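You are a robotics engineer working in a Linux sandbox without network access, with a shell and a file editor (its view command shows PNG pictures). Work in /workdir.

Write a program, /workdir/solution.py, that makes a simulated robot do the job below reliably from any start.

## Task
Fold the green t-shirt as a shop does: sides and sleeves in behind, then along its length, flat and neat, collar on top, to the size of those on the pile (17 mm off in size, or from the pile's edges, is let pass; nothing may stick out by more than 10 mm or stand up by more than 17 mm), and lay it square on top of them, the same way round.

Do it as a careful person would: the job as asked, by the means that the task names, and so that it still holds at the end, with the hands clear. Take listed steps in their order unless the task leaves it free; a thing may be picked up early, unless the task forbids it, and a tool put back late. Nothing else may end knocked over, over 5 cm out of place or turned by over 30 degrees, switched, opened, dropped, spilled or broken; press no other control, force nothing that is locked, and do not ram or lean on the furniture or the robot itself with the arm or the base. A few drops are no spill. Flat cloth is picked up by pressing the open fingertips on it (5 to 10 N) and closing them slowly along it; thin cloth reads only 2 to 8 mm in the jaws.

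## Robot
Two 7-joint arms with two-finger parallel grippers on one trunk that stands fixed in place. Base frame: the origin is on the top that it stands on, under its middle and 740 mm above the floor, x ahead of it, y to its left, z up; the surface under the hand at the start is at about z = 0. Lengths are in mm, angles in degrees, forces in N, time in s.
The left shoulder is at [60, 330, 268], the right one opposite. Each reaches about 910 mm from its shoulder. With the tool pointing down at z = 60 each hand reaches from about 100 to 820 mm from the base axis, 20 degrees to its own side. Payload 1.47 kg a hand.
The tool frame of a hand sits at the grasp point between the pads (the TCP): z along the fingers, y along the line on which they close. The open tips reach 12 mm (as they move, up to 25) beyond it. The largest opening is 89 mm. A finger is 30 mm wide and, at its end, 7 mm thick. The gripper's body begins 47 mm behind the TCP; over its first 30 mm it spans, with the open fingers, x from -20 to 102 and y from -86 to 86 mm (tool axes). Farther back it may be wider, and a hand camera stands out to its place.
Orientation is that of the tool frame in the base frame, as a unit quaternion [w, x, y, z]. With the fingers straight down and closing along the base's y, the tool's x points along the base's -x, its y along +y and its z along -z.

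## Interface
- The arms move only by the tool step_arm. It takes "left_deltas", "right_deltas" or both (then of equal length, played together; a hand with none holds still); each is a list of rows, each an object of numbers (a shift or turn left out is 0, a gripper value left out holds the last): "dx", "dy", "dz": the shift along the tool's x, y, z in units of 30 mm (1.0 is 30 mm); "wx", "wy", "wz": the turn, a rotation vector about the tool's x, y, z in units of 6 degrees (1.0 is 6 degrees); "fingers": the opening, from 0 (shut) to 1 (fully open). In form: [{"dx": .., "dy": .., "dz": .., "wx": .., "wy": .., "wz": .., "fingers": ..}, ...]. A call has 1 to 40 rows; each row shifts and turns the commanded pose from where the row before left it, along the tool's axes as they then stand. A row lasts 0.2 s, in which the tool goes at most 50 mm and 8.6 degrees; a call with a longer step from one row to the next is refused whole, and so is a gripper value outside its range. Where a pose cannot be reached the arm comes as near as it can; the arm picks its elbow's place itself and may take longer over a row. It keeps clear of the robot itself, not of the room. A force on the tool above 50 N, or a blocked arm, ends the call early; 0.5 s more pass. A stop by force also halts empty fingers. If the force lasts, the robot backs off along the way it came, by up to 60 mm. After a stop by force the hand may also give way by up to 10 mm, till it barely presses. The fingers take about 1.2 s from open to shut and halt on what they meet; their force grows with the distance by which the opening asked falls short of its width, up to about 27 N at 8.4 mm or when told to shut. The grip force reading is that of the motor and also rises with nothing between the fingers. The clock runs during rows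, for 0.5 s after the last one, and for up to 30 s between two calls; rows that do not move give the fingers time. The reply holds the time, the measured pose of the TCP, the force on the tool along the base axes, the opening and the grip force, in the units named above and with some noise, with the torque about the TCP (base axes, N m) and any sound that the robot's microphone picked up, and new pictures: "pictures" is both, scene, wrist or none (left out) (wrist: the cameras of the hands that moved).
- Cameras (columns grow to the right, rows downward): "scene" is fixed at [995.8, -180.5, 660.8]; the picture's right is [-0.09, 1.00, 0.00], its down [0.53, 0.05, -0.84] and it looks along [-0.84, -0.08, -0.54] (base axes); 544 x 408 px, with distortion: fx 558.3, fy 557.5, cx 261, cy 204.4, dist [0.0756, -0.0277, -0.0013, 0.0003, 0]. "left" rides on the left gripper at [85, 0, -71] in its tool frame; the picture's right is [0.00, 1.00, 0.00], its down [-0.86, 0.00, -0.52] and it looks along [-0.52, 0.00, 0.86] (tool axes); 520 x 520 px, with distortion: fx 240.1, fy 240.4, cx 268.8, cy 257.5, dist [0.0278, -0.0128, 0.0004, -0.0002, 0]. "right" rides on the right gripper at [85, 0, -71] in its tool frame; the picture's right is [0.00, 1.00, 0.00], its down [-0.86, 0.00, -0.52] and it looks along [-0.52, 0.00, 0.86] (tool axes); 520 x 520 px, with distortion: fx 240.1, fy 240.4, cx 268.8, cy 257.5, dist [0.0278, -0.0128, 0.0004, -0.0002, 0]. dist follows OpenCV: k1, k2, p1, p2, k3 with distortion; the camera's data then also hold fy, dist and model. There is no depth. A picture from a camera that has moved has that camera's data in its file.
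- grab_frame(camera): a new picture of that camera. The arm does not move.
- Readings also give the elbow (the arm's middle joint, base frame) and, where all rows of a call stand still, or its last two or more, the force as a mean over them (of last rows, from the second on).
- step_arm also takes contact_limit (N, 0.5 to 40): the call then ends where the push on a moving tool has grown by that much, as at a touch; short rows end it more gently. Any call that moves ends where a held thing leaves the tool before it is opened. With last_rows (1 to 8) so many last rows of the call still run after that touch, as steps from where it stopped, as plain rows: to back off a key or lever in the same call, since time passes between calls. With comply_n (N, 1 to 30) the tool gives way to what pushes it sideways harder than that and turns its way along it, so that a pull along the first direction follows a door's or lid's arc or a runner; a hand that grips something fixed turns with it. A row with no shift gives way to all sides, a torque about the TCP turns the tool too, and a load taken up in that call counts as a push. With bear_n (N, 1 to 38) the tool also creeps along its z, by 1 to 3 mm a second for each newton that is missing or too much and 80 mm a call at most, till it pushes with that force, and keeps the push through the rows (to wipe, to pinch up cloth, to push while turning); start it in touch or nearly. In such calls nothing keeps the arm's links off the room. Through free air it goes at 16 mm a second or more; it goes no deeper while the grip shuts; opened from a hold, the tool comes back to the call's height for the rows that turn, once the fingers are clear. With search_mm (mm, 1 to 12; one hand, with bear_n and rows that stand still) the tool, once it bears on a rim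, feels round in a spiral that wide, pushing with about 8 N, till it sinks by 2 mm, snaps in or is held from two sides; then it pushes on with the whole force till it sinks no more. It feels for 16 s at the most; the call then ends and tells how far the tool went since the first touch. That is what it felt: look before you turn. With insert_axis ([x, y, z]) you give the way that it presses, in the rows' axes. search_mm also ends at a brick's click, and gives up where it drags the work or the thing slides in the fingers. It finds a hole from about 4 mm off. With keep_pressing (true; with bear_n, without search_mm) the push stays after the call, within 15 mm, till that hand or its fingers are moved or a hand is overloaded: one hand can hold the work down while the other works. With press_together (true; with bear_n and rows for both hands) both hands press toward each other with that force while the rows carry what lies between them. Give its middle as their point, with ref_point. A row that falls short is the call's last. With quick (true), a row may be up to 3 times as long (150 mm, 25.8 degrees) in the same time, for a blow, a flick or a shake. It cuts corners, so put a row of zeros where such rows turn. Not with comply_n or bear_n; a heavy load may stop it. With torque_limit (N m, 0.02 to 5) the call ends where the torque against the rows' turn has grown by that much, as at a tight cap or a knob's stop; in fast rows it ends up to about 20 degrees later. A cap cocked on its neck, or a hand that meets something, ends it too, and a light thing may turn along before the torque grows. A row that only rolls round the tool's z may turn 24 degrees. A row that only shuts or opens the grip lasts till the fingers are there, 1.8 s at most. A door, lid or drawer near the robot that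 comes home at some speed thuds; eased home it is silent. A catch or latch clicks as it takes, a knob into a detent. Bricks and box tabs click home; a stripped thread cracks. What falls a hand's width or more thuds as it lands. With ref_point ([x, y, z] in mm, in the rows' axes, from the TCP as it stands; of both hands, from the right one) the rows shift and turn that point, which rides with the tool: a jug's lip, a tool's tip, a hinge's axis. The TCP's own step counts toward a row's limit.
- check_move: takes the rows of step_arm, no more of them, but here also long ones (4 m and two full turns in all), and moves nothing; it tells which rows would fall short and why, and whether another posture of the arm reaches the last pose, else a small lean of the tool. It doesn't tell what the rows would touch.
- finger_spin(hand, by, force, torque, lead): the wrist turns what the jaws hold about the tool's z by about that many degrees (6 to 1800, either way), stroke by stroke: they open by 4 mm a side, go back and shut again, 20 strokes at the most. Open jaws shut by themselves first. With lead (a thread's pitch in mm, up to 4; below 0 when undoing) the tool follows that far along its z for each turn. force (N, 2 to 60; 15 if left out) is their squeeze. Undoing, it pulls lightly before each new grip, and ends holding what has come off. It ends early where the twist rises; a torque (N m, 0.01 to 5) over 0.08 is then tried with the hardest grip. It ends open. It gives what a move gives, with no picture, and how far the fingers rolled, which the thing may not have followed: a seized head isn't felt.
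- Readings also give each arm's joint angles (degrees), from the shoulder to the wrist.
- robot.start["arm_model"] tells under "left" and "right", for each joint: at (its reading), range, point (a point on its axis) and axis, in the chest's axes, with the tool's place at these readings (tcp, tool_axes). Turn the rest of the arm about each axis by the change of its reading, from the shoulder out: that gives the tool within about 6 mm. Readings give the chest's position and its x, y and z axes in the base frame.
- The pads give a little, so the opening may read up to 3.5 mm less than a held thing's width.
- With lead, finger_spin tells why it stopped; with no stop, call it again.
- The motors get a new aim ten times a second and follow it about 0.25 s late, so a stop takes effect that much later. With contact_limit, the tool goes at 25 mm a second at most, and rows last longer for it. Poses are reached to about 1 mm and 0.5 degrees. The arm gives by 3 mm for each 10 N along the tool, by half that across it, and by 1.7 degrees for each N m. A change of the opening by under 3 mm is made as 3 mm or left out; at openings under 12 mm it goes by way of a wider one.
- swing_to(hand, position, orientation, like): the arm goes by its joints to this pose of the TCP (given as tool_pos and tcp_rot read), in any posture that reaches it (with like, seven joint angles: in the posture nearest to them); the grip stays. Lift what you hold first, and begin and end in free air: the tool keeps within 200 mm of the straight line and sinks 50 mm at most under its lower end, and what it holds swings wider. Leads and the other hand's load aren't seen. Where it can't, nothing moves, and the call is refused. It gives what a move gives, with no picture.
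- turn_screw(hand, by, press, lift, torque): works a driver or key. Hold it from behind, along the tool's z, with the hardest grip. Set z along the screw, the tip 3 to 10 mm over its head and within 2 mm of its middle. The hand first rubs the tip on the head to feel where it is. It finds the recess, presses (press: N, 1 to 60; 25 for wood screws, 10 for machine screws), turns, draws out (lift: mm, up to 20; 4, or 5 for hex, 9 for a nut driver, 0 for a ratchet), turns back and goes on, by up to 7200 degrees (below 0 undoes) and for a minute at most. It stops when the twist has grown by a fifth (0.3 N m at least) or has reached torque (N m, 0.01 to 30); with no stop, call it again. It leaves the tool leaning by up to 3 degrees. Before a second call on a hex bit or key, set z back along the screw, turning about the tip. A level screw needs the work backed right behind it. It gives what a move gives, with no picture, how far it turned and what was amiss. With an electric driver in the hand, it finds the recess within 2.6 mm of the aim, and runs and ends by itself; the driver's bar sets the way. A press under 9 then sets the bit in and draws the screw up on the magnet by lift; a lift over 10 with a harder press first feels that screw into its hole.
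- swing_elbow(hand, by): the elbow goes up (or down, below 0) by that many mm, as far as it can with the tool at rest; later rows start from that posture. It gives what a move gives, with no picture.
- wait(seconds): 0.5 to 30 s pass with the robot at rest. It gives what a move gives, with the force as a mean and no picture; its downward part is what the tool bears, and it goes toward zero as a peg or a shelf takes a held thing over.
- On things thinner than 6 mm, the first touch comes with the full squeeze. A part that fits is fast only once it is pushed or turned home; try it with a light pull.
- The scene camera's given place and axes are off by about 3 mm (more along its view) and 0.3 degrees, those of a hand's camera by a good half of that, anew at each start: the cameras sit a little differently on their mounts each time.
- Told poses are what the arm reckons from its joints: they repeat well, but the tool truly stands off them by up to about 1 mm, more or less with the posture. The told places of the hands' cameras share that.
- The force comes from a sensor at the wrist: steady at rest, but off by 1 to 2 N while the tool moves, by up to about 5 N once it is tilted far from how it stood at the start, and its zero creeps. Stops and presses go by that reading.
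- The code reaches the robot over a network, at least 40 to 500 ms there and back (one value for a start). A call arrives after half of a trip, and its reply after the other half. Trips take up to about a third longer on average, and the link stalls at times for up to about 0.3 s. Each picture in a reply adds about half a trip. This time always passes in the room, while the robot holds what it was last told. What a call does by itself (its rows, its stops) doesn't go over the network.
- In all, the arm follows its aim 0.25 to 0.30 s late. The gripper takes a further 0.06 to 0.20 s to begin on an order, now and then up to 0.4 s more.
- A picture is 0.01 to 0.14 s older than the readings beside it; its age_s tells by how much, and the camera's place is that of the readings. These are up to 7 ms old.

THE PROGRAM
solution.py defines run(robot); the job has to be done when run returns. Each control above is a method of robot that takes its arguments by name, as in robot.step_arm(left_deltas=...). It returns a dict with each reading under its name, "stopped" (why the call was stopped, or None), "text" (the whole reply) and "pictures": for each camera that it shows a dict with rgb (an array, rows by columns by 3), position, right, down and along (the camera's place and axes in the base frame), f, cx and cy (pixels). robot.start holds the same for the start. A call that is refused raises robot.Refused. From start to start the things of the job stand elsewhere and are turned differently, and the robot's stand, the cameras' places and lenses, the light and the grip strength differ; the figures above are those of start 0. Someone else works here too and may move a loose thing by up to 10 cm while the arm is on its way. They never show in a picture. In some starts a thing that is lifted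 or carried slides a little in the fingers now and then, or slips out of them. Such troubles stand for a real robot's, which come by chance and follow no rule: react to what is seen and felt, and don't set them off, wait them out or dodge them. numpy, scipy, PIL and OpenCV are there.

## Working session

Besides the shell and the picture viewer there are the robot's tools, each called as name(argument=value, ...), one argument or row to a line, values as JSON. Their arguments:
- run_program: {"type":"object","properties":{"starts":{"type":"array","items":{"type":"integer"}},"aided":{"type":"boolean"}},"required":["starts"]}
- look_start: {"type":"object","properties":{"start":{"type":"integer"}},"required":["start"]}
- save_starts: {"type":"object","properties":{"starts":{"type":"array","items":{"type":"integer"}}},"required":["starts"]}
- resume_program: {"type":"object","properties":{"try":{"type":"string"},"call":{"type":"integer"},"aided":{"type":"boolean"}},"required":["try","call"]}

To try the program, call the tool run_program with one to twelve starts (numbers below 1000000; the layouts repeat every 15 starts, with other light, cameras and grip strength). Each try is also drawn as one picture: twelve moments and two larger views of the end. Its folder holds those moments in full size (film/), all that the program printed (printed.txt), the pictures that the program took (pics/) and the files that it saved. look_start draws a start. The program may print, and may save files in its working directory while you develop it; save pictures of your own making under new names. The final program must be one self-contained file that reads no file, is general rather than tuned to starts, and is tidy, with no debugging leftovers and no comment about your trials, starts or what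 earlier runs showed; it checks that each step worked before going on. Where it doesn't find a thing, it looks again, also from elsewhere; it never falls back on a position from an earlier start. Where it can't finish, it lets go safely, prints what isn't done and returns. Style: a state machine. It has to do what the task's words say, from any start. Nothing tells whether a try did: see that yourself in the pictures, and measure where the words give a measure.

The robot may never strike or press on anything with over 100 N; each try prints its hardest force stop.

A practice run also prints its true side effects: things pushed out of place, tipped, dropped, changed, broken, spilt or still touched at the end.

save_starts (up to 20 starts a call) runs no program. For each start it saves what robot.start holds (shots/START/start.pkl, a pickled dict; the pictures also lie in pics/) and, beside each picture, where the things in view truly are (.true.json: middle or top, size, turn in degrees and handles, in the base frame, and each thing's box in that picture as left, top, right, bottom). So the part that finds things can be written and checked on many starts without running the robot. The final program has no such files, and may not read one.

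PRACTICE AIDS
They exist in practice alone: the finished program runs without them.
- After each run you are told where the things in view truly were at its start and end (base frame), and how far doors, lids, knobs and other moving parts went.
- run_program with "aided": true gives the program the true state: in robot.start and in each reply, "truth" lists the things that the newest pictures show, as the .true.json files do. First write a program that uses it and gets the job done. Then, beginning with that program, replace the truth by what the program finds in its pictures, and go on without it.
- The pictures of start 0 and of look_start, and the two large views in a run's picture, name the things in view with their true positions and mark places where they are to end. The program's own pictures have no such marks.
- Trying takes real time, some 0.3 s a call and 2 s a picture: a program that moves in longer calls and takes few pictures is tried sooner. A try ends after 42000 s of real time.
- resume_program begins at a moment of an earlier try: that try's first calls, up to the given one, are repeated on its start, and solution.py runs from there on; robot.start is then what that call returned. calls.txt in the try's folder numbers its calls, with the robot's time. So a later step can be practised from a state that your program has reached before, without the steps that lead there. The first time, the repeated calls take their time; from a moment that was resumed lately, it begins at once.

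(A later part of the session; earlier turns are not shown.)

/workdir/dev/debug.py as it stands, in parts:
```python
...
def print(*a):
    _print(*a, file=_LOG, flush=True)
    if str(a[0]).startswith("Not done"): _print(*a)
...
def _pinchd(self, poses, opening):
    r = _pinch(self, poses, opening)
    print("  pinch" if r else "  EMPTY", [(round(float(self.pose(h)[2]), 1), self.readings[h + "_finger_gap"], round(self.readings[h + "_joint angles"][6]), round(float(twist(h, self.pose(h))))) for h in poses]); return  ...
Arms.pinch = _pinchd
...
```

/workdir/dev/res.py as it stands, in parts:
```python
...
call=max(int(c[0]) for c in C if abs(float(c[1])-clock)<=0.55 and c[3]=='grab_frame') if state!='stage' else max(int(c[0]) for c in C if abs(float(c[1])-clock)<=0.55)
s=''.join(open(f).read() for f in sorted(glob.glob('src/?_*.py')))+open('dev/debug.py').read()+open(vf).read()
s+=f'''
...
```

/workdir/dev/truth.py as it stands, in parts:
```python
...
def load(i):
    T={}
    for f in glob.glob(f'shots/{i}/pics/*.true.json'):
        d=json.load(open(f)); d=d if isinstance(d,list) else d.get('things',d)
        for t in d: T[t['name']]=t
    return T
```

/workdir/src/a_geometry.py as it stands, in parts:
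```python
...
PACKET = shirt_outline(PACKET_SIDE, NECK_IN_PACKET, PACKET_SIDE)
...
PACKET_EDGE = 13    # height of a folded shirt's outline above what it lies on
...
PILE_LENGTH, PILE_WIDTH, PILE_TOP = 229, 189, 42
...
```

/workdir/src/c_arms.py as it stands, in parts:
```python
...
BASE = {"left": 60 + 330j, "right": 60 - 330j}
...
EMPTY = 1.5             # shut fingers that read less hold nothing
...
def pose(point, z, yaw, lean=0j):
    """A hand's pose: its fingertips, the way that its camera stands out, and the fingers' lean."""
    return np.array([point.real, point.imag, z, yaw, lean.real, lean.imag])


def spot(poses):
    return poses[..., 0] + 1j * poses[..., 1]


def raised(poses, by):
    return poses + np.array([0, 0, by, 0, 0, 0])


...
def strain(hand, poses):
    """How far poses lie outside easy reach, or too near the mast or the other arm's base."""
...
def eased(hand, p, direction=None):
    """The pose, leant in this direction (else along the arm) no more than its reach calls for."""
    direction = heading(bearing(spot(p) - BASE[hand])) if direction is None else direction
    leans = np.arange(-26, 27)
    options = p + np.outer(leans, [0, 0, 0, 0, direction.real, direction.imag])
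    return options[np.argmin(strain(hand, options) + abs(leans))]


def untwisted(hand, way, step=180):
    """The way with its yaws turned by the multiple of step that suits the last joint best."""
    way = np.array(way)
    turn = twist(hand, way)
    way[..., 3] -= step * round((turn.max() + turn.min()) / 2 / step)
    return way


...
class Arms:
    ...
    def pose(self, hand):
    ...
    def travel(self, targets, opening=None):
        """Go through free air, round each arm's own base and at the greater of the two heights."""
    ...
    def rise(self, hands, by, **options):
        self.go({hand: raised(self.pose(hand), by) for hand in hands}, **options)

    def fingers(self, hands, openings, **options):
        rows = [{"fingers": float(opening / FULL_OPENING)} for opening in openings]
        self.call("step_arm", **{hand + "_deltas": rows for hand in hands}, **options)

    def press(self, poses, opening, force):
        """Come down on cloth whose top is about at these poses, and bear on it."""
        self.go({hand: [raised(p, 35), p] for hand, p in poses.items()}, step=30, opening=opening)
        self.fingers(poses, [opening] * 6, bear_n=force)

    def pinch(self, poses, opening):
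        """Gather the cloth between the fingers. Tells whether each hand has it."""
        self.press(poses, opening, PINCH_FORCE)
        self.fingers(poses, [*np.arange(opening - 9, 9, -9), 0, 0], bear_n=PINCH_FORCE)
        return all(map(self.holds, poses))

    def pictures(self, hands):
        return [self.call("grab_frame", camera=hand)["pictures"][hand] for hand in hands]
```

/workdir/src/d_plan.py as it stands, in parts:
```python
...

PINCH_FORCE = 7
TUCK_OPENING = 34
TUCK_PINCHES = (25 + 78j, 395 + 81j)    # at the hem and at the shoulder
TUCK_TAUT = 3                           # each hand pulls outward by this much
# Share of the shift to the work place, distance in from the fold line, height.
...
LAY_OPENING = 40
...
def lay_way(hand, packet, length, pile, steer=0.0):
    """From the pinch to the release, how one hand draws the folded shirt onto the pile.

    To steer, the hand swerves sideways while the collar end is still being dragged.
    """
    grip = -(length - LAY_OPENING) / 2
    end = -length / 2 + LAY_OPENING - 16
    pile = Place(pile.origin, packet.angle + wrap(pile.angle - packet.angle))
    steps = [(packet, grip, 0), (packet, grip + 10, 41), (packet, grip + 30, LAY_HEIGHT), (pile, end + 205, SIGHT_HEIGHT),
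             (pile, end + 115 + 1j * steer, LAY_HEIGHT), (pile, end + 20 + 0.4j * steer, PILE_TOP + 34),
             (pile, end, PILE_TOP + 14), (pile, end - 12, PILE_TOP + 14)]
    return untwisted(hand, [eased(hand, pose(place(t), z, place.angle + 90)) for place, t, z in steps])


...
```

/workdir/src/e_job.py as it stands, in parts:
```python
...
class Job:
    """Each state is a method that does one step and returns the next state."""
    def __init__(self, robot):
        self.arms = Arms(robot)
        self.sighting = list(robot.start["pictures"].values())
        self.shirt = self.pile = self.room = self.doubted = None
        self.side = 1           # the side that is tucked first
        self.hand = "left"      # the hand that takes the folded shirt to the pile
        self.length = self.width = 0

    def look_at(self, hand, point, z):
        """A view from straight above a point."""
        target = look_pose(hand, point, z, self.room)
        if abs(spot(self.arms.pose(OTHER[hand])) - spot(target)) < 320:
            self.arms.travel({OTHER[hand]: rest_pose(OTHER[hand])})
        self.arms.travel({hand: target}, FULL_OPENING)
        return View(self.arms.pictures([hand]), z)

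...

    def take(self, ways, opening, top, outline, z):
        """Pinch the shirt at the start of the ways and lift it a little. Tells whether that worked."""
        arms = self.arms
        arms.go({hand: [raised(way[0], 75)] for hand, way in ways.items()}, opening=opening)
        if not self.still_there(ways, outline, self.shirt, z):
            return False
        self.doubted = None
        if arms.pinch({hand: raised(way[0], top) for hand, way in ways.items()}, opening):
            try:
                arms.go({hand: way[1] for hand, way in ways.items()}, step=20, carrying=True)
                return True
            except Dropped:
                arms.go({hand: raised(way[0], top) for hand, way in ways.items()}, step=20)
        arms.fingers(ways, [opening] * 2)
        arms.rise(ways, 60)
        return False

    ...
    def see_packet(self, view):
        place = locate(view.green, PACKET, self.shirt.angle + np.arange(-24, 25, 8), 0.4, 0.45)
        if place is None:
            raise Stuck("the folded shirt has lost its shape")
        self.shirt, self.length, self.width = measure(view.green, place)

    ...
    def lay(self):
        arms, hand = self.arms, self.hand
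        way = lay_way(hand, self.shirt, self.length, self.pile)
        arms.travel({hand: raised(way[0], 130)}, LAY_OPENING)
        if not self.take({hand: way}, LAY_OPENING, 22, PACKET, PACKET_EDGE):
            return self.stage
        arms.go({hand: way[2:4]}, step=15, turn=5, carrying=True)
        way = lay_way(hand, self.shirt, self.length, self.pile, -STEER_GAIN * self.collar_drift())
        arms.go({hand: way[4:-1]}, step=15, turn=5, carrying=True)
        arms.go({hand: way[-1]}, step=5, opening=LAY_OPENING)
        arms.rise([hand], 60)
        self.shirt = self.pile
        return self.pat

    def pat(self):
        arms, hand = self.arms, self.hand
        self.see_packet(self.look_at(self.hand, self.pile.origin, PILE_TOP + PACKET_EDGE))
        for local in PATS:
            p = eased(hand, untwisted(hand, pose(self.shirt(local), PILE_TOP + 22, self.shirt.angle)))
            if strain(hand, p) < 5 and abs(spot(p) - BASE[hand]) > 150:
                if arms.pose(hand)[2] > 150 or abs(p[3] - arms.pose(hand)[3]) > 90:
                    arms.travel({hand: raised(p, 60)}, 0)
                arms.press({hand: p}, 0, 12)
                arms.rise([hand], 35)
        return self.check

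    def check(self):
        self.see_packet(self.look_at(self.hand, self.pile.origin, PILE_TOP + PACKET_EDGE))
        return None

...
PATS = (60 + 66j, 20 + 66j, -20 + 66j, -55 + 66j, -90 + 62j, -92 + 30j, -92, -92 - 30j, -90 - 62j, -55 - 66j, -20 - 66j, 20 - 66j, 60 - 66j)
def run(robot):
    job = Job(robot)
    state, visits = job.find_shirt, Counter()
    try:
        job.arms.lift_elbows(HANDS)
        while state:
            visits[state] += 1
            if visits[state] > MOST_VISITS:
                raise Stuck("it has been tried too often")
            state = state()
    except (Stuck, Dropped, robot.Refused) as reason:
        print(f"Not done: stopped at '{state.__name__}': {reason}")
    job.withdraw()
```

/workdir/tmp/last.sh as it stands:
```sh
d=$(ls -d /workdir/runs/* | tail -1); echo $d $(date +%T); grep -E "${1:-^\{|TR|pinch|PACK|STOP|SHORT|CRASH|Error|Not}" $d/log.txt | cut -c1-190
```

View /workdir/tmp/a.png

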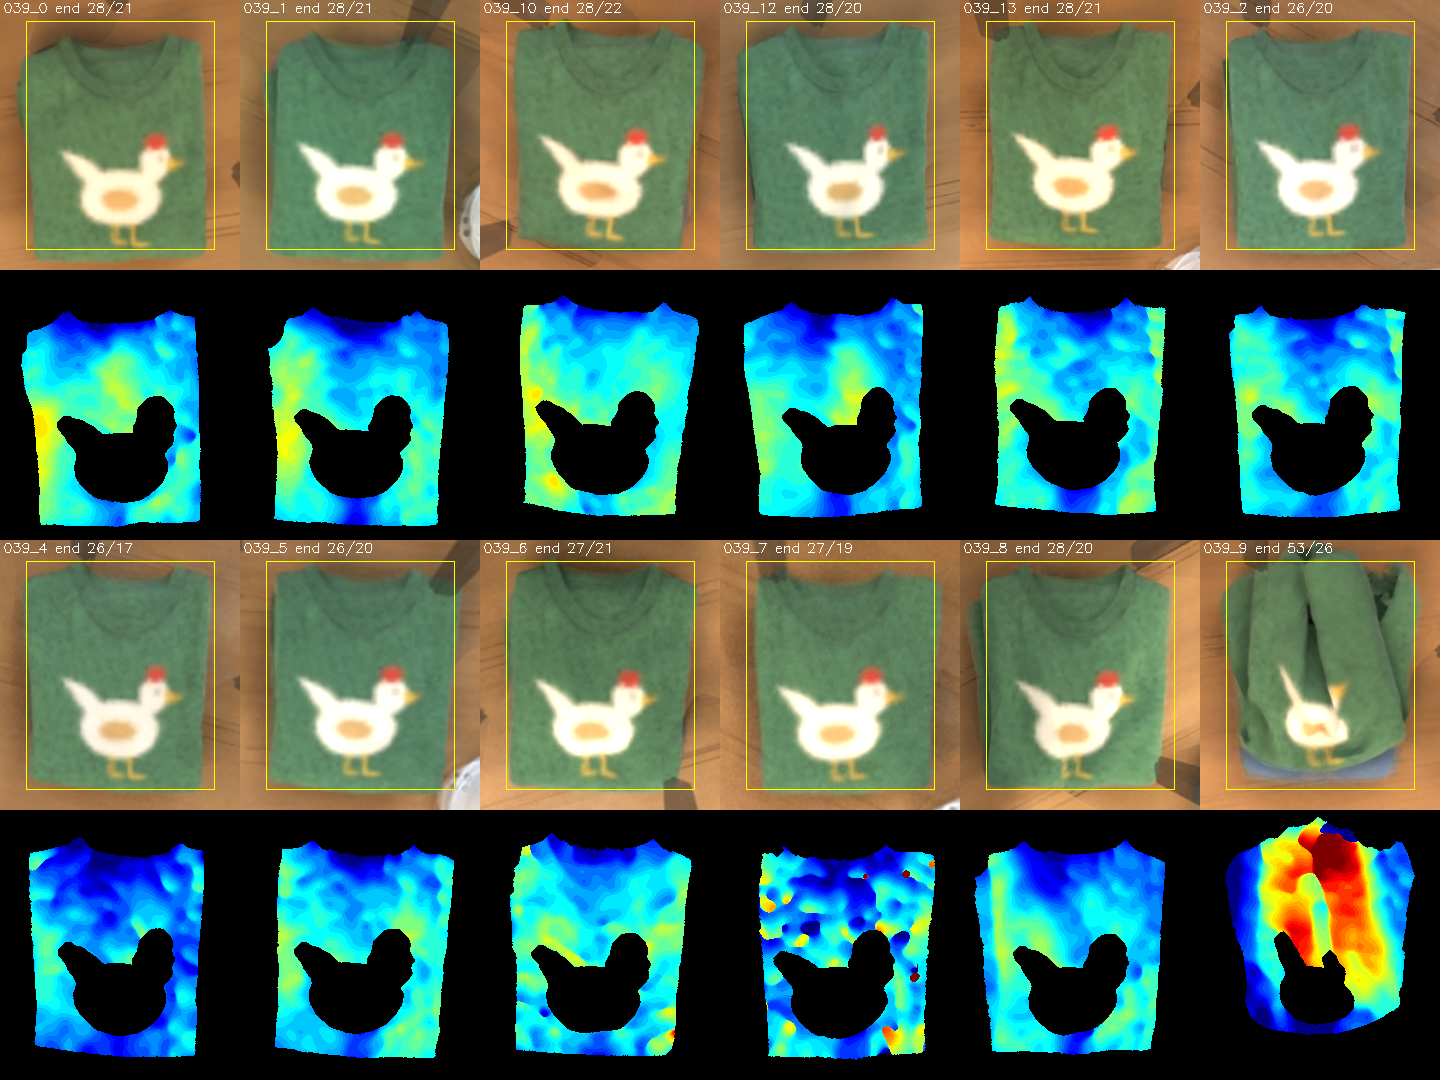

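```bash
cd /workdir && cut -c1-210 runs/039_start9/log.txt | head -32; cat tmp/seq.py; python3 tmp/seq.py 039_start9 039_start8 2>&1 | tail -2
```

```text
{}
[2|2] find_shirt
  FIT open ok (358,-130)@104.8 0.69/0.07 
[2|3] find_pile
  FIT pile ok (217,569)@350.1 0.74/0.00 
  FIT pile ok (212,566)@351.7 0.93/0.01 
[7|10] inspect
  FIT open ok (355,-129)@104.8 0.98/0.00 
[18|26] tuck_first_side
  still 0.47/0.00 2
  pinch [(2.7, 3.9, -68, 70), (2.8, 6.3, -61, -64)]
[42|611] inspect
  FIT half ok (508,-102)@106.8 0.98/0.01 -75/130 -77/130 -81/130 -83/130 -81/130  own (1,161)(8,-7)(349,67)(344,251) neck (434,3) top 23
[46|616] tuck_second_side
  still 0.57/0.00 6
  pinch [(2.7, 3.3, -73, 75), (3.0, 4.8, -55, -57)]
[70|1208] inspect
  FIT strip ok (502,-97)@108.3 1.00/0.00 -90/84 -83/83 -81/84 -83/84 -85/80  own (5,14)(3,-47)(341,64)(338,-57) neck (428,-0) top 38
[75|1217] halve
  still 0.69/0.00 3
  pinch [(8.8, 6.3, -155, -142), (6.8, 4.8, -110, 141)]
[120|2371] stage
  FIT pile ok (213,568)@351.8 0.94/0.00 
  FIT packet ok (454,75)@100.8 0.92/0.07 
  PACK folded 227x201 [165, 173, 198, 175, 175]   own (-16,38)(-16,-17)(30,44)(22,-67) neck (100,-11) top 54
  FIT packet ok (470,520)@356.4 0.94/0.06 
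  PACK staged 237x200 [180, 176, 192, 175, 176] off (-7,-2)@4.6  own (-15,39)(-20,-16)(34,43)(25,-64) neck (110,-4) top 54
  ELBOW stage 2
[160|3294] lay
  still 0.51/0.15 8
  pinch [(6.8, 2.4, 56, 53)]
  DRIFT 0.0 (303,5)
import sys,glob,cv2,numpy as np
rows=[]
for d in sys.argv[1:]:
    fs=[f for f in sorted(glob.glob(f'runs/{d}/seq_*.png')) if 'pile' not in f and 'open' not in f][:6]
    r=[]
    for f in fs:
        im=cv2.resize(cv2.imread(f),(240,256)); cv2.putText(im,d[9:]+' '+f.split('seq_')[1][:-4],(3,12),0,.45,(255,255,255)); r.append(im)
    r+= [np.zeros((256,240,3),np.uint8)]*(6-len(r)); rows.append(np.hstack(r))
cv2.imwrite('tmp/a.png',np.vstack(rows))
```

View /workdir/tmp/a.png

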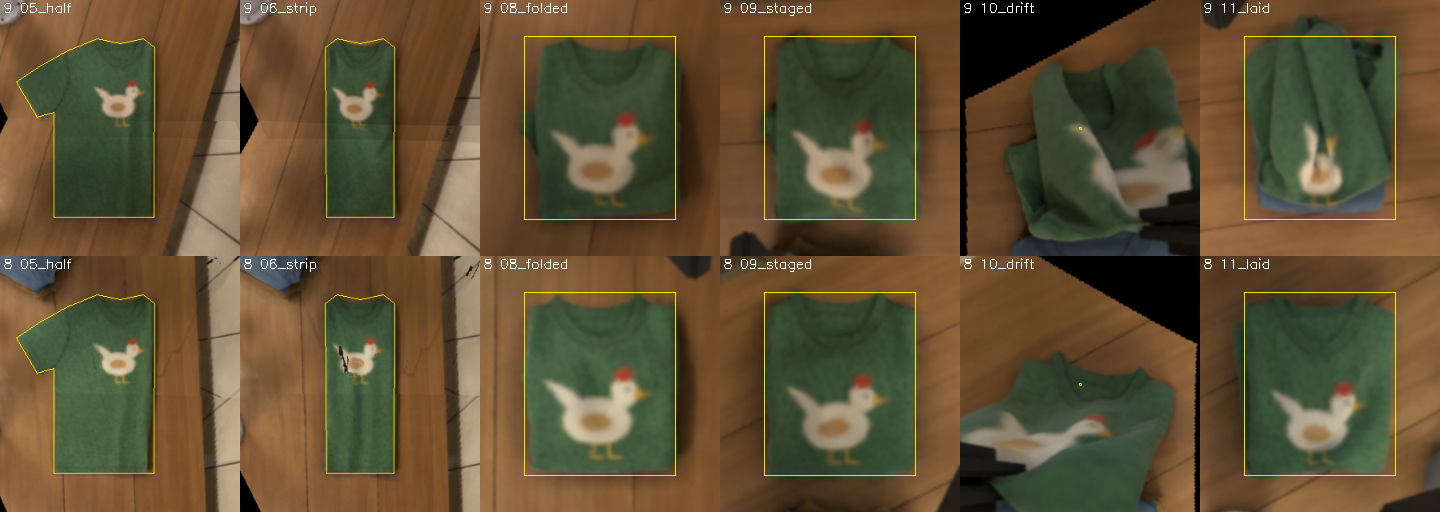

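```bash
cd /workdir && cat > tmp/stat.py <<'E'
import sys,glob,re
for r in sys.argv[1:]:
  for d in sorted(glob.glob(f'runs/{r}_start*'),key=lambda d:int(d.split('start')[1])):
    s=open(d+'/log.txt').read(); o=[]
    for l in s.split('\n'):
        m=re.match(r'  FIT (half|strip) ok .*top (\d+)',l)
        if m: o.append(f'{m[1][0]}{m[2]}')
        m=re.match(r'  (pinch|EMPTY) (.*)',l)
        if m: o.append('/'.join(str(p[1]) for p in eval(m[2].replace('np.float64',''))))
        m=re.match(r'  PACK (\w+) (\d+x\d+).*top (\d+)',l)
        if m: o.append(f'{m[1][0].upper()}{m[2]}^{m[3]}')
    print(d[5:8],d[14:],*o)
E
python3 tmp/stat.py 039 024 026 021 2>&1 | cut -c1-170; nproc; uptime
```

```text
039 0 4.3/4.3 h21 4.8/4.8 s20 5.5/7.9 F228x191^41 S233x191^42 6.5 L231x186^35 E231x191^28
039 1 4.0/4.0 h19 3.6/4.4 s25 7.1/7.1 F225x190^40 S235x186^38 6.7 L232x193^34 E231x195^28
039 2 4.4/4.4 h19 4.8/4.4 s24 7.7/7.7 F228x184^40 S236x185^38 7.1 L225x188^33 E229x189^26
039 4 4.0/4.4 h19 4.0/4.4 s22 6.8/7.2 F228x186^36 S235x183^35 6.8 L229x187^34 E233x190^26
039 5 4.0/4.0 h19 3.6/4.4 s24 6.4/7.2 F225x192^40 S234x187^36 6.4 L226x186^33 E229x189^26
039 6 4.9/4.1 h20 3.5/4.3 s22 7.2/6.4 F226x185^41 S238x182^37 6.7 L235x189^30 E234x193^27
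039 7 4.4/3.5 h19 4.8/4.0 s23 6.8/6.8 F226x186^37 S232x181^36 6.8 L226x184^31 E229x190^27
039 8 4.0/4.0 h18 4.0/4.3 s21 6.8/6.8 F220x194^41 S232x191^39 4.3 L229x203^34 E228x205^28
039 9 3.9/6.3 h23 3.3/4.8 s38 6.3/4.8 F227x201^54 S237x200^54 2.4 L236x194^61 E233x199^53
039 10 4.0/5.8 h17 4.0/3.6 s22 6.8/7.2 F227x186^40 S234x180^37 6.5 L230x189^36 E232x190^28
039 12 3.9/4.3 h20 3.9/3.9 s23 5.9/6.6 F226x197^38 S230x193^35 6.2 L228x196^31 E234x194^28
039 13 4.3/4.3 h18 4.0/4.8 s21 6.5/7.9 F228x187^38 S234x179^36 4.0 L228x180^38 E233x184^28
024 1 4.0/4.0 h21 4.4/4.4 s22 6.3/7.6 F225x199^42 S233x196^40 6.3 L228x193^33 E228x194^34 E227x193^34 E227x194^35
024 2 4.4/4.8 h19 3.6/4.8 s21 7.1/6.0 F226x199^38 S232x196^37 4.8 L227x200^38 E225x199^38 E226x198^37 E227x199^37
024 5 4.0/4.0 h20 4.0/5.2 s23 7.2/4.8 F227x191^37 S234x181^35 4.4 L228x185^34 E228x189^35 E229x191^36 E230x193^31
024 6 4.1/4.1 h18 4.1/4.3 s23 6.7/6.1 F230x188^38 S238x181^37 6.4 L234x193^37 E232x190^36 E232x193^38 E232x193^35
024 7 3.5/4.0 h18 4.4/3.5 s22 4.4/6.8 F221x188^41 S231x183^40 4.8 L227x192^32 E227x193^32 E227x194^32 E229x193^32
024 8 4.0/3.7 h18 4.3/3.7 s22 7.8/6.8 F228x207^36 S239x204^34 5.6 L235x194^31 E237x195^30
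024 9 3.9/3.9 h21 3.9/4.8 s22 6.9/6.9
024 10 4.0/2.9 h22 4.3/4.3 s22 6.5/6.5 F225x194^40 S233x186^38 4.3 L234x193^33 E234x194^33 E235x194^32
024 11 4.4/4.8 h20 4.8/4.0 s21 5.9/7.3 F228x190^35 S236x188^33 5.3 L229x185^36 E227x184^42 E225x183^45 E230x184^43
024 13 4.8/4.0 h18 3.6/4.8 s23 4.3/7.2 F224x191^39 S230x186^37 6.8 L224x198^37 E223x194^38 E222x191^40 E226x189^41
024 14 4.0/4.0 h18 4.0/4.4 s24 7.2/6.8 F227x190^39 S238x188^38 5.6 L231x193^32 E233x193^32
026 0 4.3/4.3 h20 4.8/4.3 s23 5.3 F229x206^47 S235x200^41 S235x200^41 S234x200^41 S234x200^41 S235x200^41 S235x200^41 S235x200^41 S234x200^41
026 2 6.0/4.4 h18 4.4/3.6 s22 5.6 F224x183^46 S230x184^40 7.1 L230x186^36
026 3 4.8/4.3 h19 4.1/4.8 s22 5.3 F224x187^48 S227x183^43 6.7 L222x205^36
026 4 4.4/4.4 h19 4.0/6.0 s22 4.4 F226x207^49 S232x204^40 4.8 L225x215^36
026 5 4.4/4.4 h19 4.8/3.6 s21 6.4 F230x195^40 S242x198^36 6.8
026 6 5.5/4.1 h18 4.1/4.3 s24 4.9 F228x191^45 S237x191^39 4.9 L230x194^37
026 8 3.7/3.7 h21 3.1/3.7 s20 4.7 F226x200^47 S234x204^41 6.8 L233x200^40
026 9 3.9/3.6 h20 3.9/3.6 s24 5.7 F227x192^44 S236x194^39 7.2 L229x195^35
026 10 4.0/3.6 h18 4.7/4.7 s23 6.8 F229x190^40 S234x189^40 7.2 L232x193^38
026 12 4.3/4.3 h19 4.3/5.1 s23 5.9 F228x189^39 S230x185^37 7.4 L224x184^29
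026 13 4.3/4.3 h18 4.3/4.8 s23 4.8 F225x213^50 S232x212^47 S233x213^47 S233x212^47 7.2 L228x224^38
026 14 4.0/4.0 h19 3.6/4.4 s24 6.4 F227x188^44 S237x185^38 7.6 L225x185^31
021 13
021 28
021 43
021 58
021 73
021 88
021 103
021 118
021 133
021 148
2
 13:48:04 up 10:33,  0 users,  load average: 0.25, 0.13, 0.03
```

```bash
cd /workdir && ls runs/039_start9/pics | grep png | tr '\n' ' '; ls runs/039_start9/film; sed -n 20,62p runs/039_start9/calls.txt | cut -c1-150
```

```text
000_left.png 000_right.png 000_scene.png 006_left.png 016_left.png 017_right.png 019_right.png 020_left.png 035_left.png 036_right.png 038_right.png 039_left.png 054_left.png 055_right.png 062_left.png 063_right.png 086_left.png 090_left.png 110_left.png 115_left.png 122_left.png 129_left.png 192_left.png 198_left.png 200_left.png 202_left.png 205_left.png 00_0s.png
01_17s.png
02_40s.png
03_61s.png
04_80s.png
05_102s.png
06_130s.png
07_155s.png
08_187s.png
09_220s.png
10_258s.png
11_288s.png
20 33.3 s step_arm
21 35.0 s step_arm
22 39.7 s step_arm
23 41.1 s step_arm
24 42.4 s step_arm
25 44.4 s step_arm
26 45.5 s swing_elbow
27 46.5 s swing_elbow
28 46.8 s grab_frame
29 47.1 s grab_frame
30 49.6 s step_arm
31 49.9 s grab_frame
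32 50.2 s grab_frame
33 52.1 s step_arm
34 54.0 s step_arm
35 61.2 s step_arm
36 62.5 s step_arm
37 67.9 s step_arm
38 69.2 s step_arm
39 70.4 s step_arm
40 72.5 s step_arm
41 73.6 s swing_elbow
42 74.6 s swing_elbow
43 74.9 s grab_frame
44 75.2 s grab_frame
45 77.8 s step_arm
46 79.8 s step_arm
47 80.8 s swing_elbow
48 81.9 s swing_elbow
49 83.6 s step_arm
50 83.9 s grab_frame
51 84.2 s grab_frame
52 85.8 s step_arm
53 87.8 s step_arm
54 95.2 s step_arm
55 96.3 s step_arm
56 102.3 s step_arm
57 105.3 s step_arm
58 108.7 s step_arm
59 110.7 s step_arm
60 112.8 s step_arm
61 114.7 s step_arm
62 116.7 s step_arm
```

```bash
cd /workdir && python3 - <<'E'
import cv2,numpy as np,glob
d='runs/039_start9/'
a=[cv2.imread(d+f'pics/{n}.png') for n in ('035_left','036_right','054_left')]; b=[cv2.imread(d+f'pics/{n}.png') for n in ('055_right','062_left','063_right')]
im=np.vstack([np.hstack([x[:400] for x in a]),np.hstack([x[:400] for x in b])]); cv2.imwrite('tmp/a.png',np.clip(im*1.5,0,255).astype(np.uint8))
E
```

```text
(no output)
```

View /workdir/tmp/a.png

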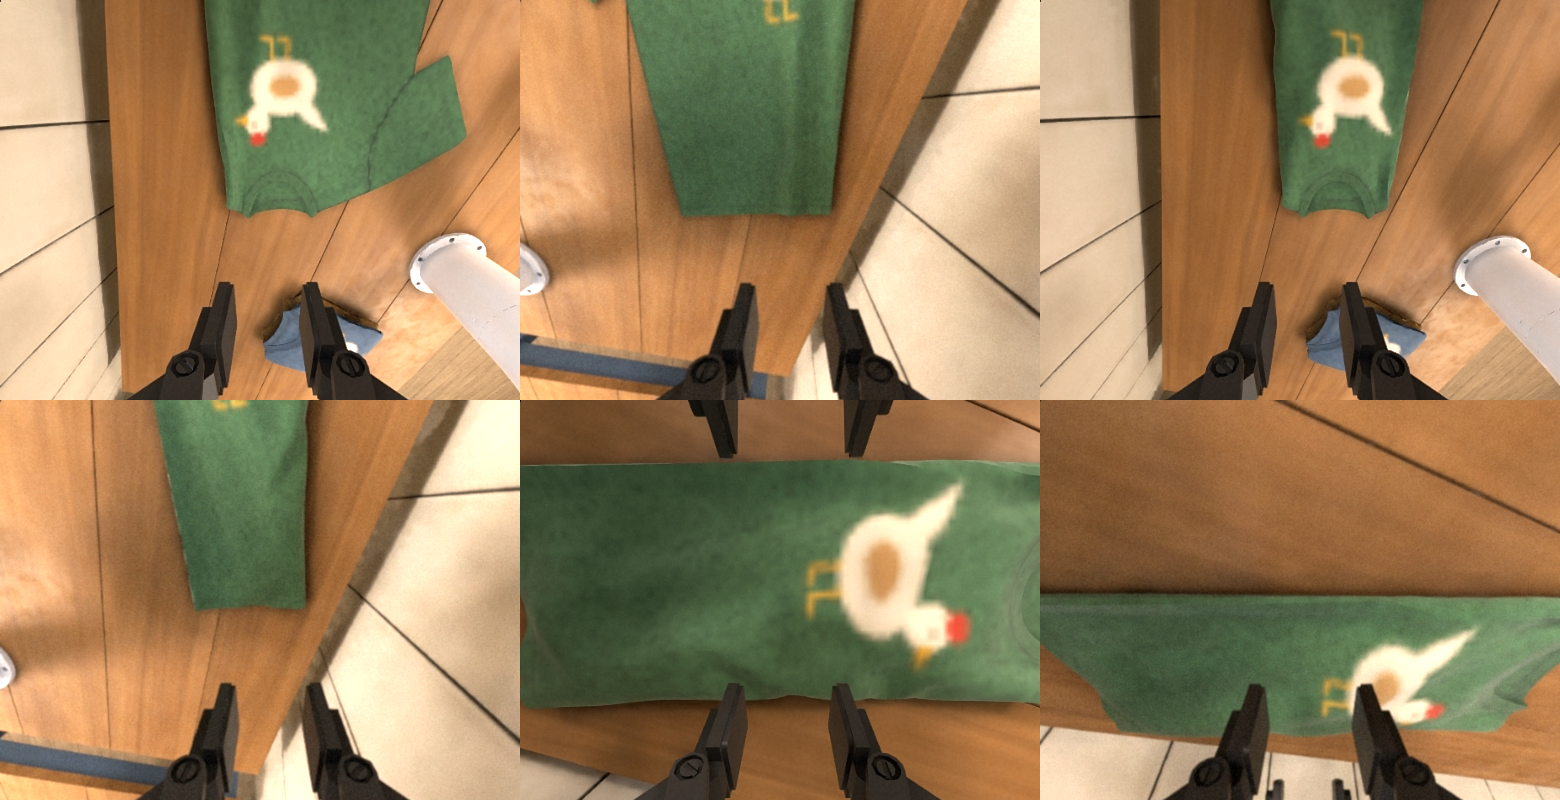

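```bash
cd /workdir && python3 - <<'E'
def sub(f,a,b):
    s=open(f).read(); assert s.count(a)==1,(f,a,s.count(a)); open(f,'w').write(s.replace(a,b))
c='src/c_arms.py'; e='src/e_job.py'; d='src/d_plan.py'
sub(c,'''        """Gather the cloth between the fingers. Tells whether each hand has it."""''','''        """Gather the cloth between the fingers. Tells the thickness of the thinnest hold."""''')
sub(c,'''        return all(map(self.holds, poses))

    def pictures''','''        return min(self.readings[hand + "_finger_gap"] for hand in poses)

    def pictures''')
sub(e,'def take(self, ways, opening, top, outline, z):','def take(self, ways, opening, top, outline, z, least=BOTH_PLIES):')
sub(e,'for hand, way in ways.items()}, opening):','for hand, way in ways.items()}, opening) > least:')
sub(d,'PINCH_FORCE = 7\n','PINCH_FORCE = 7\nBOTH_PLIES = 2.8                        # a thinner pinch has only the front of the shirt\nALL_PLIES = 5                           # a thinner one misses the tucked sides\n')
sub(e,'''        if not self.take({hand: way}, LAY_OPENING, 22, PACKET, PACKET_EDGE):''','''        least = ALL_PLIES if self.visits[self.lay] < 3 else BOTH_PLIES
        if not self.take({hand: way}, LAY_OPENING, 22, PACKET, PACKET_EDGE, least):''')
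sub(e,'        self.length = self.width = 0\n','        self.length = self.width = 0\n        self.visits = Counter()\n')
sub(e,'state, visits = job.find_shirt, Counter()','state = job.find_shirt')
s=open(e).read().replace('            visits[state]','            job.visits[state]').replace('if visits[state]','if job.visits[state]')
i=s.index('    def pat(self)'); j=s.index('    def check')
s=s[:i]+'''    def pat_at(self, points, z):
        arms, hand = self.arms, self.hand
        for local in points:
            p = eased(hand, untwisted(hand, pose(self.shirt(local), z + 22, self.shirt.angle)))
            if strain(hand, p) < 5 and abs(spot(p) - BASE[hand]) > 150:
                if arms.pose(hand)[2] > 150 or abs(p[3] - arms.pose(hand)[3]) > 90:
                    arms.travel({hand: raised(p, 60)}, 0)
                arms.press({hand: p}, 0, 12)
                arms.rise([hand], 35)

    def pat(self):
        self.see_packet(self.look_at(self.hand, self.pile.origin, PILE_TOP + PACKET_EDGE))
        self.pat_at(PATS, PILE_TOP)
        return self.check

'''+s[j:]
open(e,'w').write(s)
sub(d,'end = -length / 2 + LAY_OPENING - 16','end = -length / 2 + LAY_OPENING - 13')
sub('dev/debug.py','print("  pinch" if r else "  EMPTY"','print("  pinch" if r > 2.8 else "  EMPTY"')
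E
cat > dev/v6.py <<'E'

PRE = ()
_lay0 = Job.lay
def lay(self):
    global PRE
    if PRE:
        self.pat_at(PRE, 0); PRE = (); return self.stage
    return _lay0(self)
Job.lay = lay
E
python3 dev/res.py 039_start9 lay dev/v6.py 'dict()'; python3 dev/res.py 039_start8 lay dev/v6.py 'dict()';python3 dev/res.py 039_start9 lay dev/v6.py 'dict()'
```

```text
call 88
call 90
call 88
```

resume_program(
  try="039_start9",
  call=88,
  aided=true,
)

```text
start 9: the program ran to its end; ended at 379 s after 137 calls; force stops 0; side effects: none; picture: runs/040_start9/film.png
truly, at the start (base frame, mm): green t-shirt middle [297.0, 95.0, 2.0], its own corners (two of the hem, then the upper outer ends) [[194.0, -171.0, 2.0], [516.0, -87.0, 2.0], [511.0, 270.0, 3.0], [25.0, 139.0, 1.0]], the middle of its top edge [245.0, 291.0, 2.0], 100% lying open; folded blue t-shirt middle [215.0, 567.0, 31.0], turned -99.0 degrees; folded yellow t-shirt middle [223.0, 552.0, 10.0], turned -102.0 degrees
truly, at the end (base frame, mm): green t-shirt middle [223.0, 567.0, 55.0], its own corners (two of the hem, then the upper outer ends) [[321.0, 604.0, 44.0], [319.0, 486.0, 55.0], [275.0, 623.0, 47.0], [259.0, 517.0, 62.0]], the middle of its top edge [328.0, 584.0, 44.0], 27% lying open; folded blue t-shirt middle [215.0, 568.0, 31.0], turned -99.0 degrees; folded yellow t-shirt middle [223.0, 552.0, 10.0], turned -102.0 degrees
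```

```bash
cd /workdir && sh tmp/last.sh 'pinch|EMPTY|PACK|DRIFT|STOP|SHORT|CRASH|Not|MOVED'; python3 dev/res.py 039_start9 lay dev/v6.py 'dict(PRE=(60-66j,20-66j,-20-66j,-55-66j,-90-60j,-92-30j,-92,-92+30j,-90+60j))'
```

```text
/workdir/runs/040_start9 14:25:15
  PACK staged 236x200 [179, 174, 192, 175, 176] off (-6,-2)@4.8  own (-15,39)(-21,-16)(34,43)(24,-64) neck (110,-5) top 54
  pinch [(7.3, 3.6, 58, 54)]
  PACK staged 230x200 [174, 175, 195, 179, 178] off (-7,-2)@5.0  own (-13,39)(-20,-15)(35,44)(23,-64) neck (107,-3) top 53
  EMPTY [(6.7, 2.7, 60, 54)]
  PACK staged 228x199 [174, 174, 194, 177, 178] off (-3,-3)@3.2  own (-11,38)(-17,-15)(37,43)(24,-65) neck (107,-3) top 53
  EMPTY [(6.1, 2.7, 58, 53)]
  PACK staged 228x200 [174, 176, 196, 177, 176] off (0,-4)@-0.0  own (-10,38)(-16,-15)(38,43)(25,-65) neck (107,-2) top 53
  pinch [(5.9, 3.3, 48, 49)]
  DRIFT -31.5 (285,-7)
  PACK laid 221x177 [146, 164, 173, 173, 169] off (8,9)@3.5  own (101,51)(119,-59)(53,63)(53,-41) neck (110,33) top 52 blue (2,1)@-1
  PACK end 221x187 [133, 170, 179, 182, 175] off (8,8)@1.9  own (102,53)(117,-64)(54,65)(53,-42) neck (112,34) top 47 blue (2,2)@-1
call 88
```

resume_program(
  try="039_start9",
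  call=88,
  aided=true,
)

```text
start 9: the program ran to its end; ended at 374 s after 140 calls; force stops 0; side effects: none; picture: runs/041_start9/film.png
truly, at the start (base frame, mm): green t-shirt middle [297.0, 95.0, 2.0], its own corners (two of the hem, then the upper outer ends) [[194.0, -171.0, 2.0], [516.0, -87.0, 2.0], [511.0, 270.0, 3.0], [25.0, 139.0, 1.0]], the middle of its top edge [245.0, 291.0, 2.0], 100% lying open; folded blue t-shirt middle [215.0, 567.0, 31.0], turned -99.0 degrees; folded yellow t-shirt middle [223.0, 552.0, 10.0], turned -102.0 degrees
truly, at the end (base frame, mm): green t-shirt middle [242.0, 561.0, 55.0], its own corners (two of the hem, then the upper outer ends) [[341.0, 596.0, 43.0], [331.0, 463.0, 25.0], [293.0, 616.0, 47.0], [282.0, 522.0, 70.0]], the middle of its top edge [359.0, 573.0, 36.0], 27% lying open; folded blue t-shirt middle [224.0, 573.0, 31.0], turned -102.0 degrees
```

```bash
cd /workdir && sh tmp/last.sh 'pinch|EMPTY|PACK|DRIFT|STOP|SHORT|CRASH|Not|MOVED'; python3 dev/res.py 039_start8 lay dev/v6.py 'dict()'
```

```text
/workdir/runs/041_start9 14:47:47
  PACK staged 236x199 [180, 177, 193, 175, 176] off (-6,-3)@4.7  own (-15,39)(-21,-15)(34,43)(24,-63) neck (110,-4) top 54
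  PACK staged 236x201 [177, 176, 199, 177, 179] off (-8,-4)@5.0  own (-15,40)(-18,-14)(34,44)(25,-65) neck (110,-3) top 46
  pinch [(7.0, 3.6, 59, 54)]
  PACK staged 229x199 [172, 173, 195, 178, 180] off (-6,-3)@2.9  own (-14,39)(-19,-13)(34,44)(24,-65) neck (107,-3) top 47
  pinch [(6.4, 3.3, 57, 52)]
  DRIFT -18.0 (308,6)
  PACK laid 235x192 [119, 168, 180, 184, 165] off (26,8)@-6.7  own (118,53)(142,-76)(72,66)(73,-14) neck (146,39) top 55 blue (2,-1)@-1
  PACK end 230x200 [117, 171, 186, 196, 185] off (25,6)@-5.9  own (123,46)(132,-87)(72,59)(75,-36) neck (144,26) top 50 blue (10,7)@-4
call 90
```

resume_program(
  try="039_start8",
  call=90,
  aided=true,
)

```text
start 8: the program ran to its end; ended at 384 s after 135 calls; force stops 0; side effects: none; picture: runs/042_start8/film.png
truly, at the start (base frame, mm): green t-shirt middle [315.0, -214.0, 2.0], its own corners (two of the hem, then the upper outer ends) [[152.0, -449.0, 2.0], [485.0, -444.0, 3.0], [565.0, -96.0, 2.0], [61.0, -104.0, 3.0]], the middle of its top edge [312.0, -12.0, 2.0], 100% lying open; folded blue t-shirt middle [220.0, 115.0, 32.0], turned -119.0 degrees; folded yellow t-shirt middle [223.0, 108.0, 11.0], turned -122.0 degrees
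truly, at the end (base frame, mm): green t-shirt middle [217.0, 124.0, 52.0], its own corners (two of the hem, then the upper outer ends) [[325.0, 115.0, 48.0], [293.0, 73.0, 52.0], [275.0, 143.0, 52.0], [228.0, 52.0, 55.0]], the middle of its top edge [312.0, 66.0, 44.0], 29% lying open; folded blue t-shirt middle [221.0, 115.0, 31.0], turned -120.0 degrees; folded yellow t-shirt middle [223.0, 108.0, 10.0], turned -122.0 degrees
```

```bash
cd /workdir && sh tmp/last.sh 'pinch|EMPTY|PACK|DRIFT|STOP|SHORT|CRASH|Not|MOVED'; python3 tmp/hm.py end 040 041 042
```

```text
/workdir/runs/042_start8 15:20:49
  PACK staged 232x190 [182, 180, 188, 186, 185] off (-1,1)@2.7  own (-7,26)(1,-9)(33,52)(33,-55) neck (102,6) top 39
  pinch [(4.1, 4.3, -81, -72)]
  PACK staged 228x193 [172, 177, 190, 187, 186] off (-6,-1)@0.7  own (-6,25)(4,-12)(33,50)(35,-57) neck (101,6) top 40
  pinch [(4.2, 4.7, -83, -74)]
  PACK staged 227x193 [172, 177, 190, 186, 187] off (-4,-4)@-1.2  own (-6,27)(4,-11)(34,51)(34,-56) neck (101,6) top 40
  pinch [(4.1, 4.3, -83, -76)]
  DRIFT -31.5 (252,-28)
  PACK laid 229x199 [171, 180, 190, 197, 199] off (3,7)@-0.8  own (93,45)(84,-5)(34,46)(37,-56) neck (104,-2) top 35 blue (1,-4)@-0
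  PACK end 227x202 [176, 184, 193, 199, 199] off (4,9)@-2.3  own (93,47)(85,-5)(36,47)(38,-55) neck (105,-3) top 29 blue (2,-3)@-1
040_start9 end true top [47.0] pct [14. 24. 38. 41.]
041_start9 end true top [50.0] pct [13. 26. 36. 42.]
042_start8 end true top [29.0] pct [14. 20. 24. 27.]
```

View /workdir/tmp/a.png

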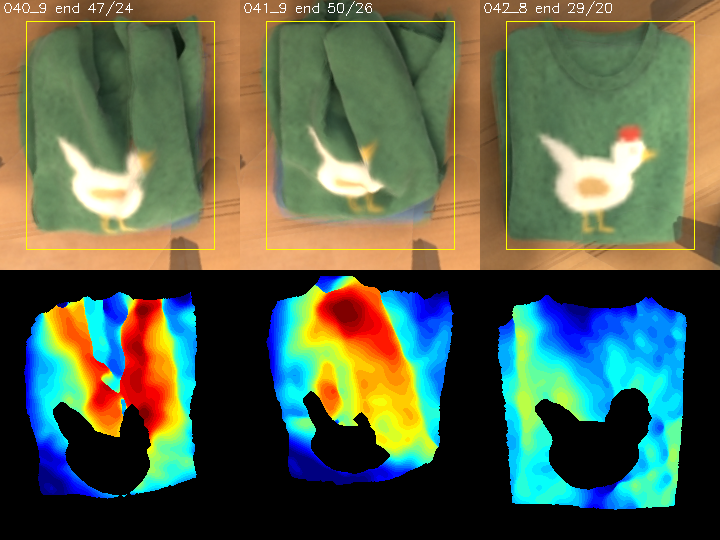

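```bash
cd /workdir && for n in 0 1 2 4 5 6 7 8 9 10 12 13; do echo -n "$n "; grep -E "FIT (half|strip) ok" runs/039_start$n/log.txt | sed -E 's/.*own (\([^)]*\)\([^)]*\)).*/\1/' | tr '\n' ' '; grep "PACK staged" runs/039_start$n/log.txt | sed -E 's/.*own (\([^)]*\)\([^)]*\)).*/S \1/' | tr '\n' ' '; grep pinch runs/039_start$n/log.txt | tail -1 | sed -E 's/.*\[\(([0-9.]*), ([0-9.]*).*/z\1 g\2/' | tr '\n' ' '; grep "PACK end" runs/039_start$n/log.txt | sed -E 's/.*own //; s/top.*//'; done; python3 -c "
import json;print([t for t in (lambda j: j if isinstance(j,list) else j.get('things',j))(json.load(open('shots/0/pics/000_scene.true.json'))) if 'blue' in t['name']])"
```

```text
0 (6,7)(1,-158) (2,25)(4,-15) S (-22,26)(-13,-24) z6.6 g6.5 (73,60)(72,-11)(8,70)(21,-47) neck (92,-2) 
1 (3,164)(13,11) (-0,24)(6,-22) S (1,16)(8,-18) z5.8 g6.7 (82,44)(75,-19)(24,57)(7,-70) neck (97,-7) 
2 (1,162)(8,-3) (1,29)(4,-19) S (-12,28)(-17,-24) z5.2 g7.1 (82,41)(86,-28)(39,57)(22,-63) neck (101,6) 
4 (4,9)(3,-165) (2,31)(6,-10) S (-17,38)(-13,-8) z5.3 g6.8 (90,44)(85,-10)(31,69)(44,-42) neck (106,-11) 
5 (3,164)(11,12) (2,16)(7,-21) S (-26,21)(-10,-26) z4.4 g6.4 (85,32)(77,-28)(35,51)(20,-58) neck (101,-5) 
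6 (1,158)(6,-10) (5,14)(5,-12) S (-19,27)(-14,4) z5.7 g6.7 (85,34)(83,-14)(35,58)(21,-58) neck (103,-1) 
7 (1,160)(13,3) (-0,16)(2,-24) S (-5,21)(-8,-22) z6.8 g6.8 (88,25)(87,-32)(43,47)(22,-66) neck (102,7) 
8 (3,167)(12,18) (3,21)(1,-20) S (-7,25)(1,-10) z4.2 g4.3 (86,50)(82,0)(33,50)(35,-51) neck (98,1) 
9 (1,161)(8,-7) (5,14)(3,-47) S (-15,39)(-20,-16) z6.8 g2.4 (116,37)(126,-76)(71,55)(67,-42) neck (139,15) 
10 (2,164)(1,-2) (5,12)(2,-11) S (-15,20)(-16,8) z6.5 g6.5 (91,21)(85,-11)(45,50)(39,-63) neck (104,-12) 
12 (4,7)(-1,-162) (1,37)(5,-6) S (9,41)(2,-2) z6.0 g6.2 (89,52)(90,-0)(43,67)(44,-35) neck (110,-6) 
13 (1,162)(9,15) (3,8)(3,-17) S (-4,6)(-6,-13) z4.9 g4.0 (87,16)(89,-34)(39,60)(39,-61) neck (108,2) 
[{'name': 'folded blue t-shirt', 'centre': [634.0, -519.0, 31.0], 'size': [189.0, 229.0, 21.0], 'yaw': 125.0, 'tilt': 0, 'foot_top_z': [21.0, 42.0], 'box': [0, 396, 74, 420]}]
```

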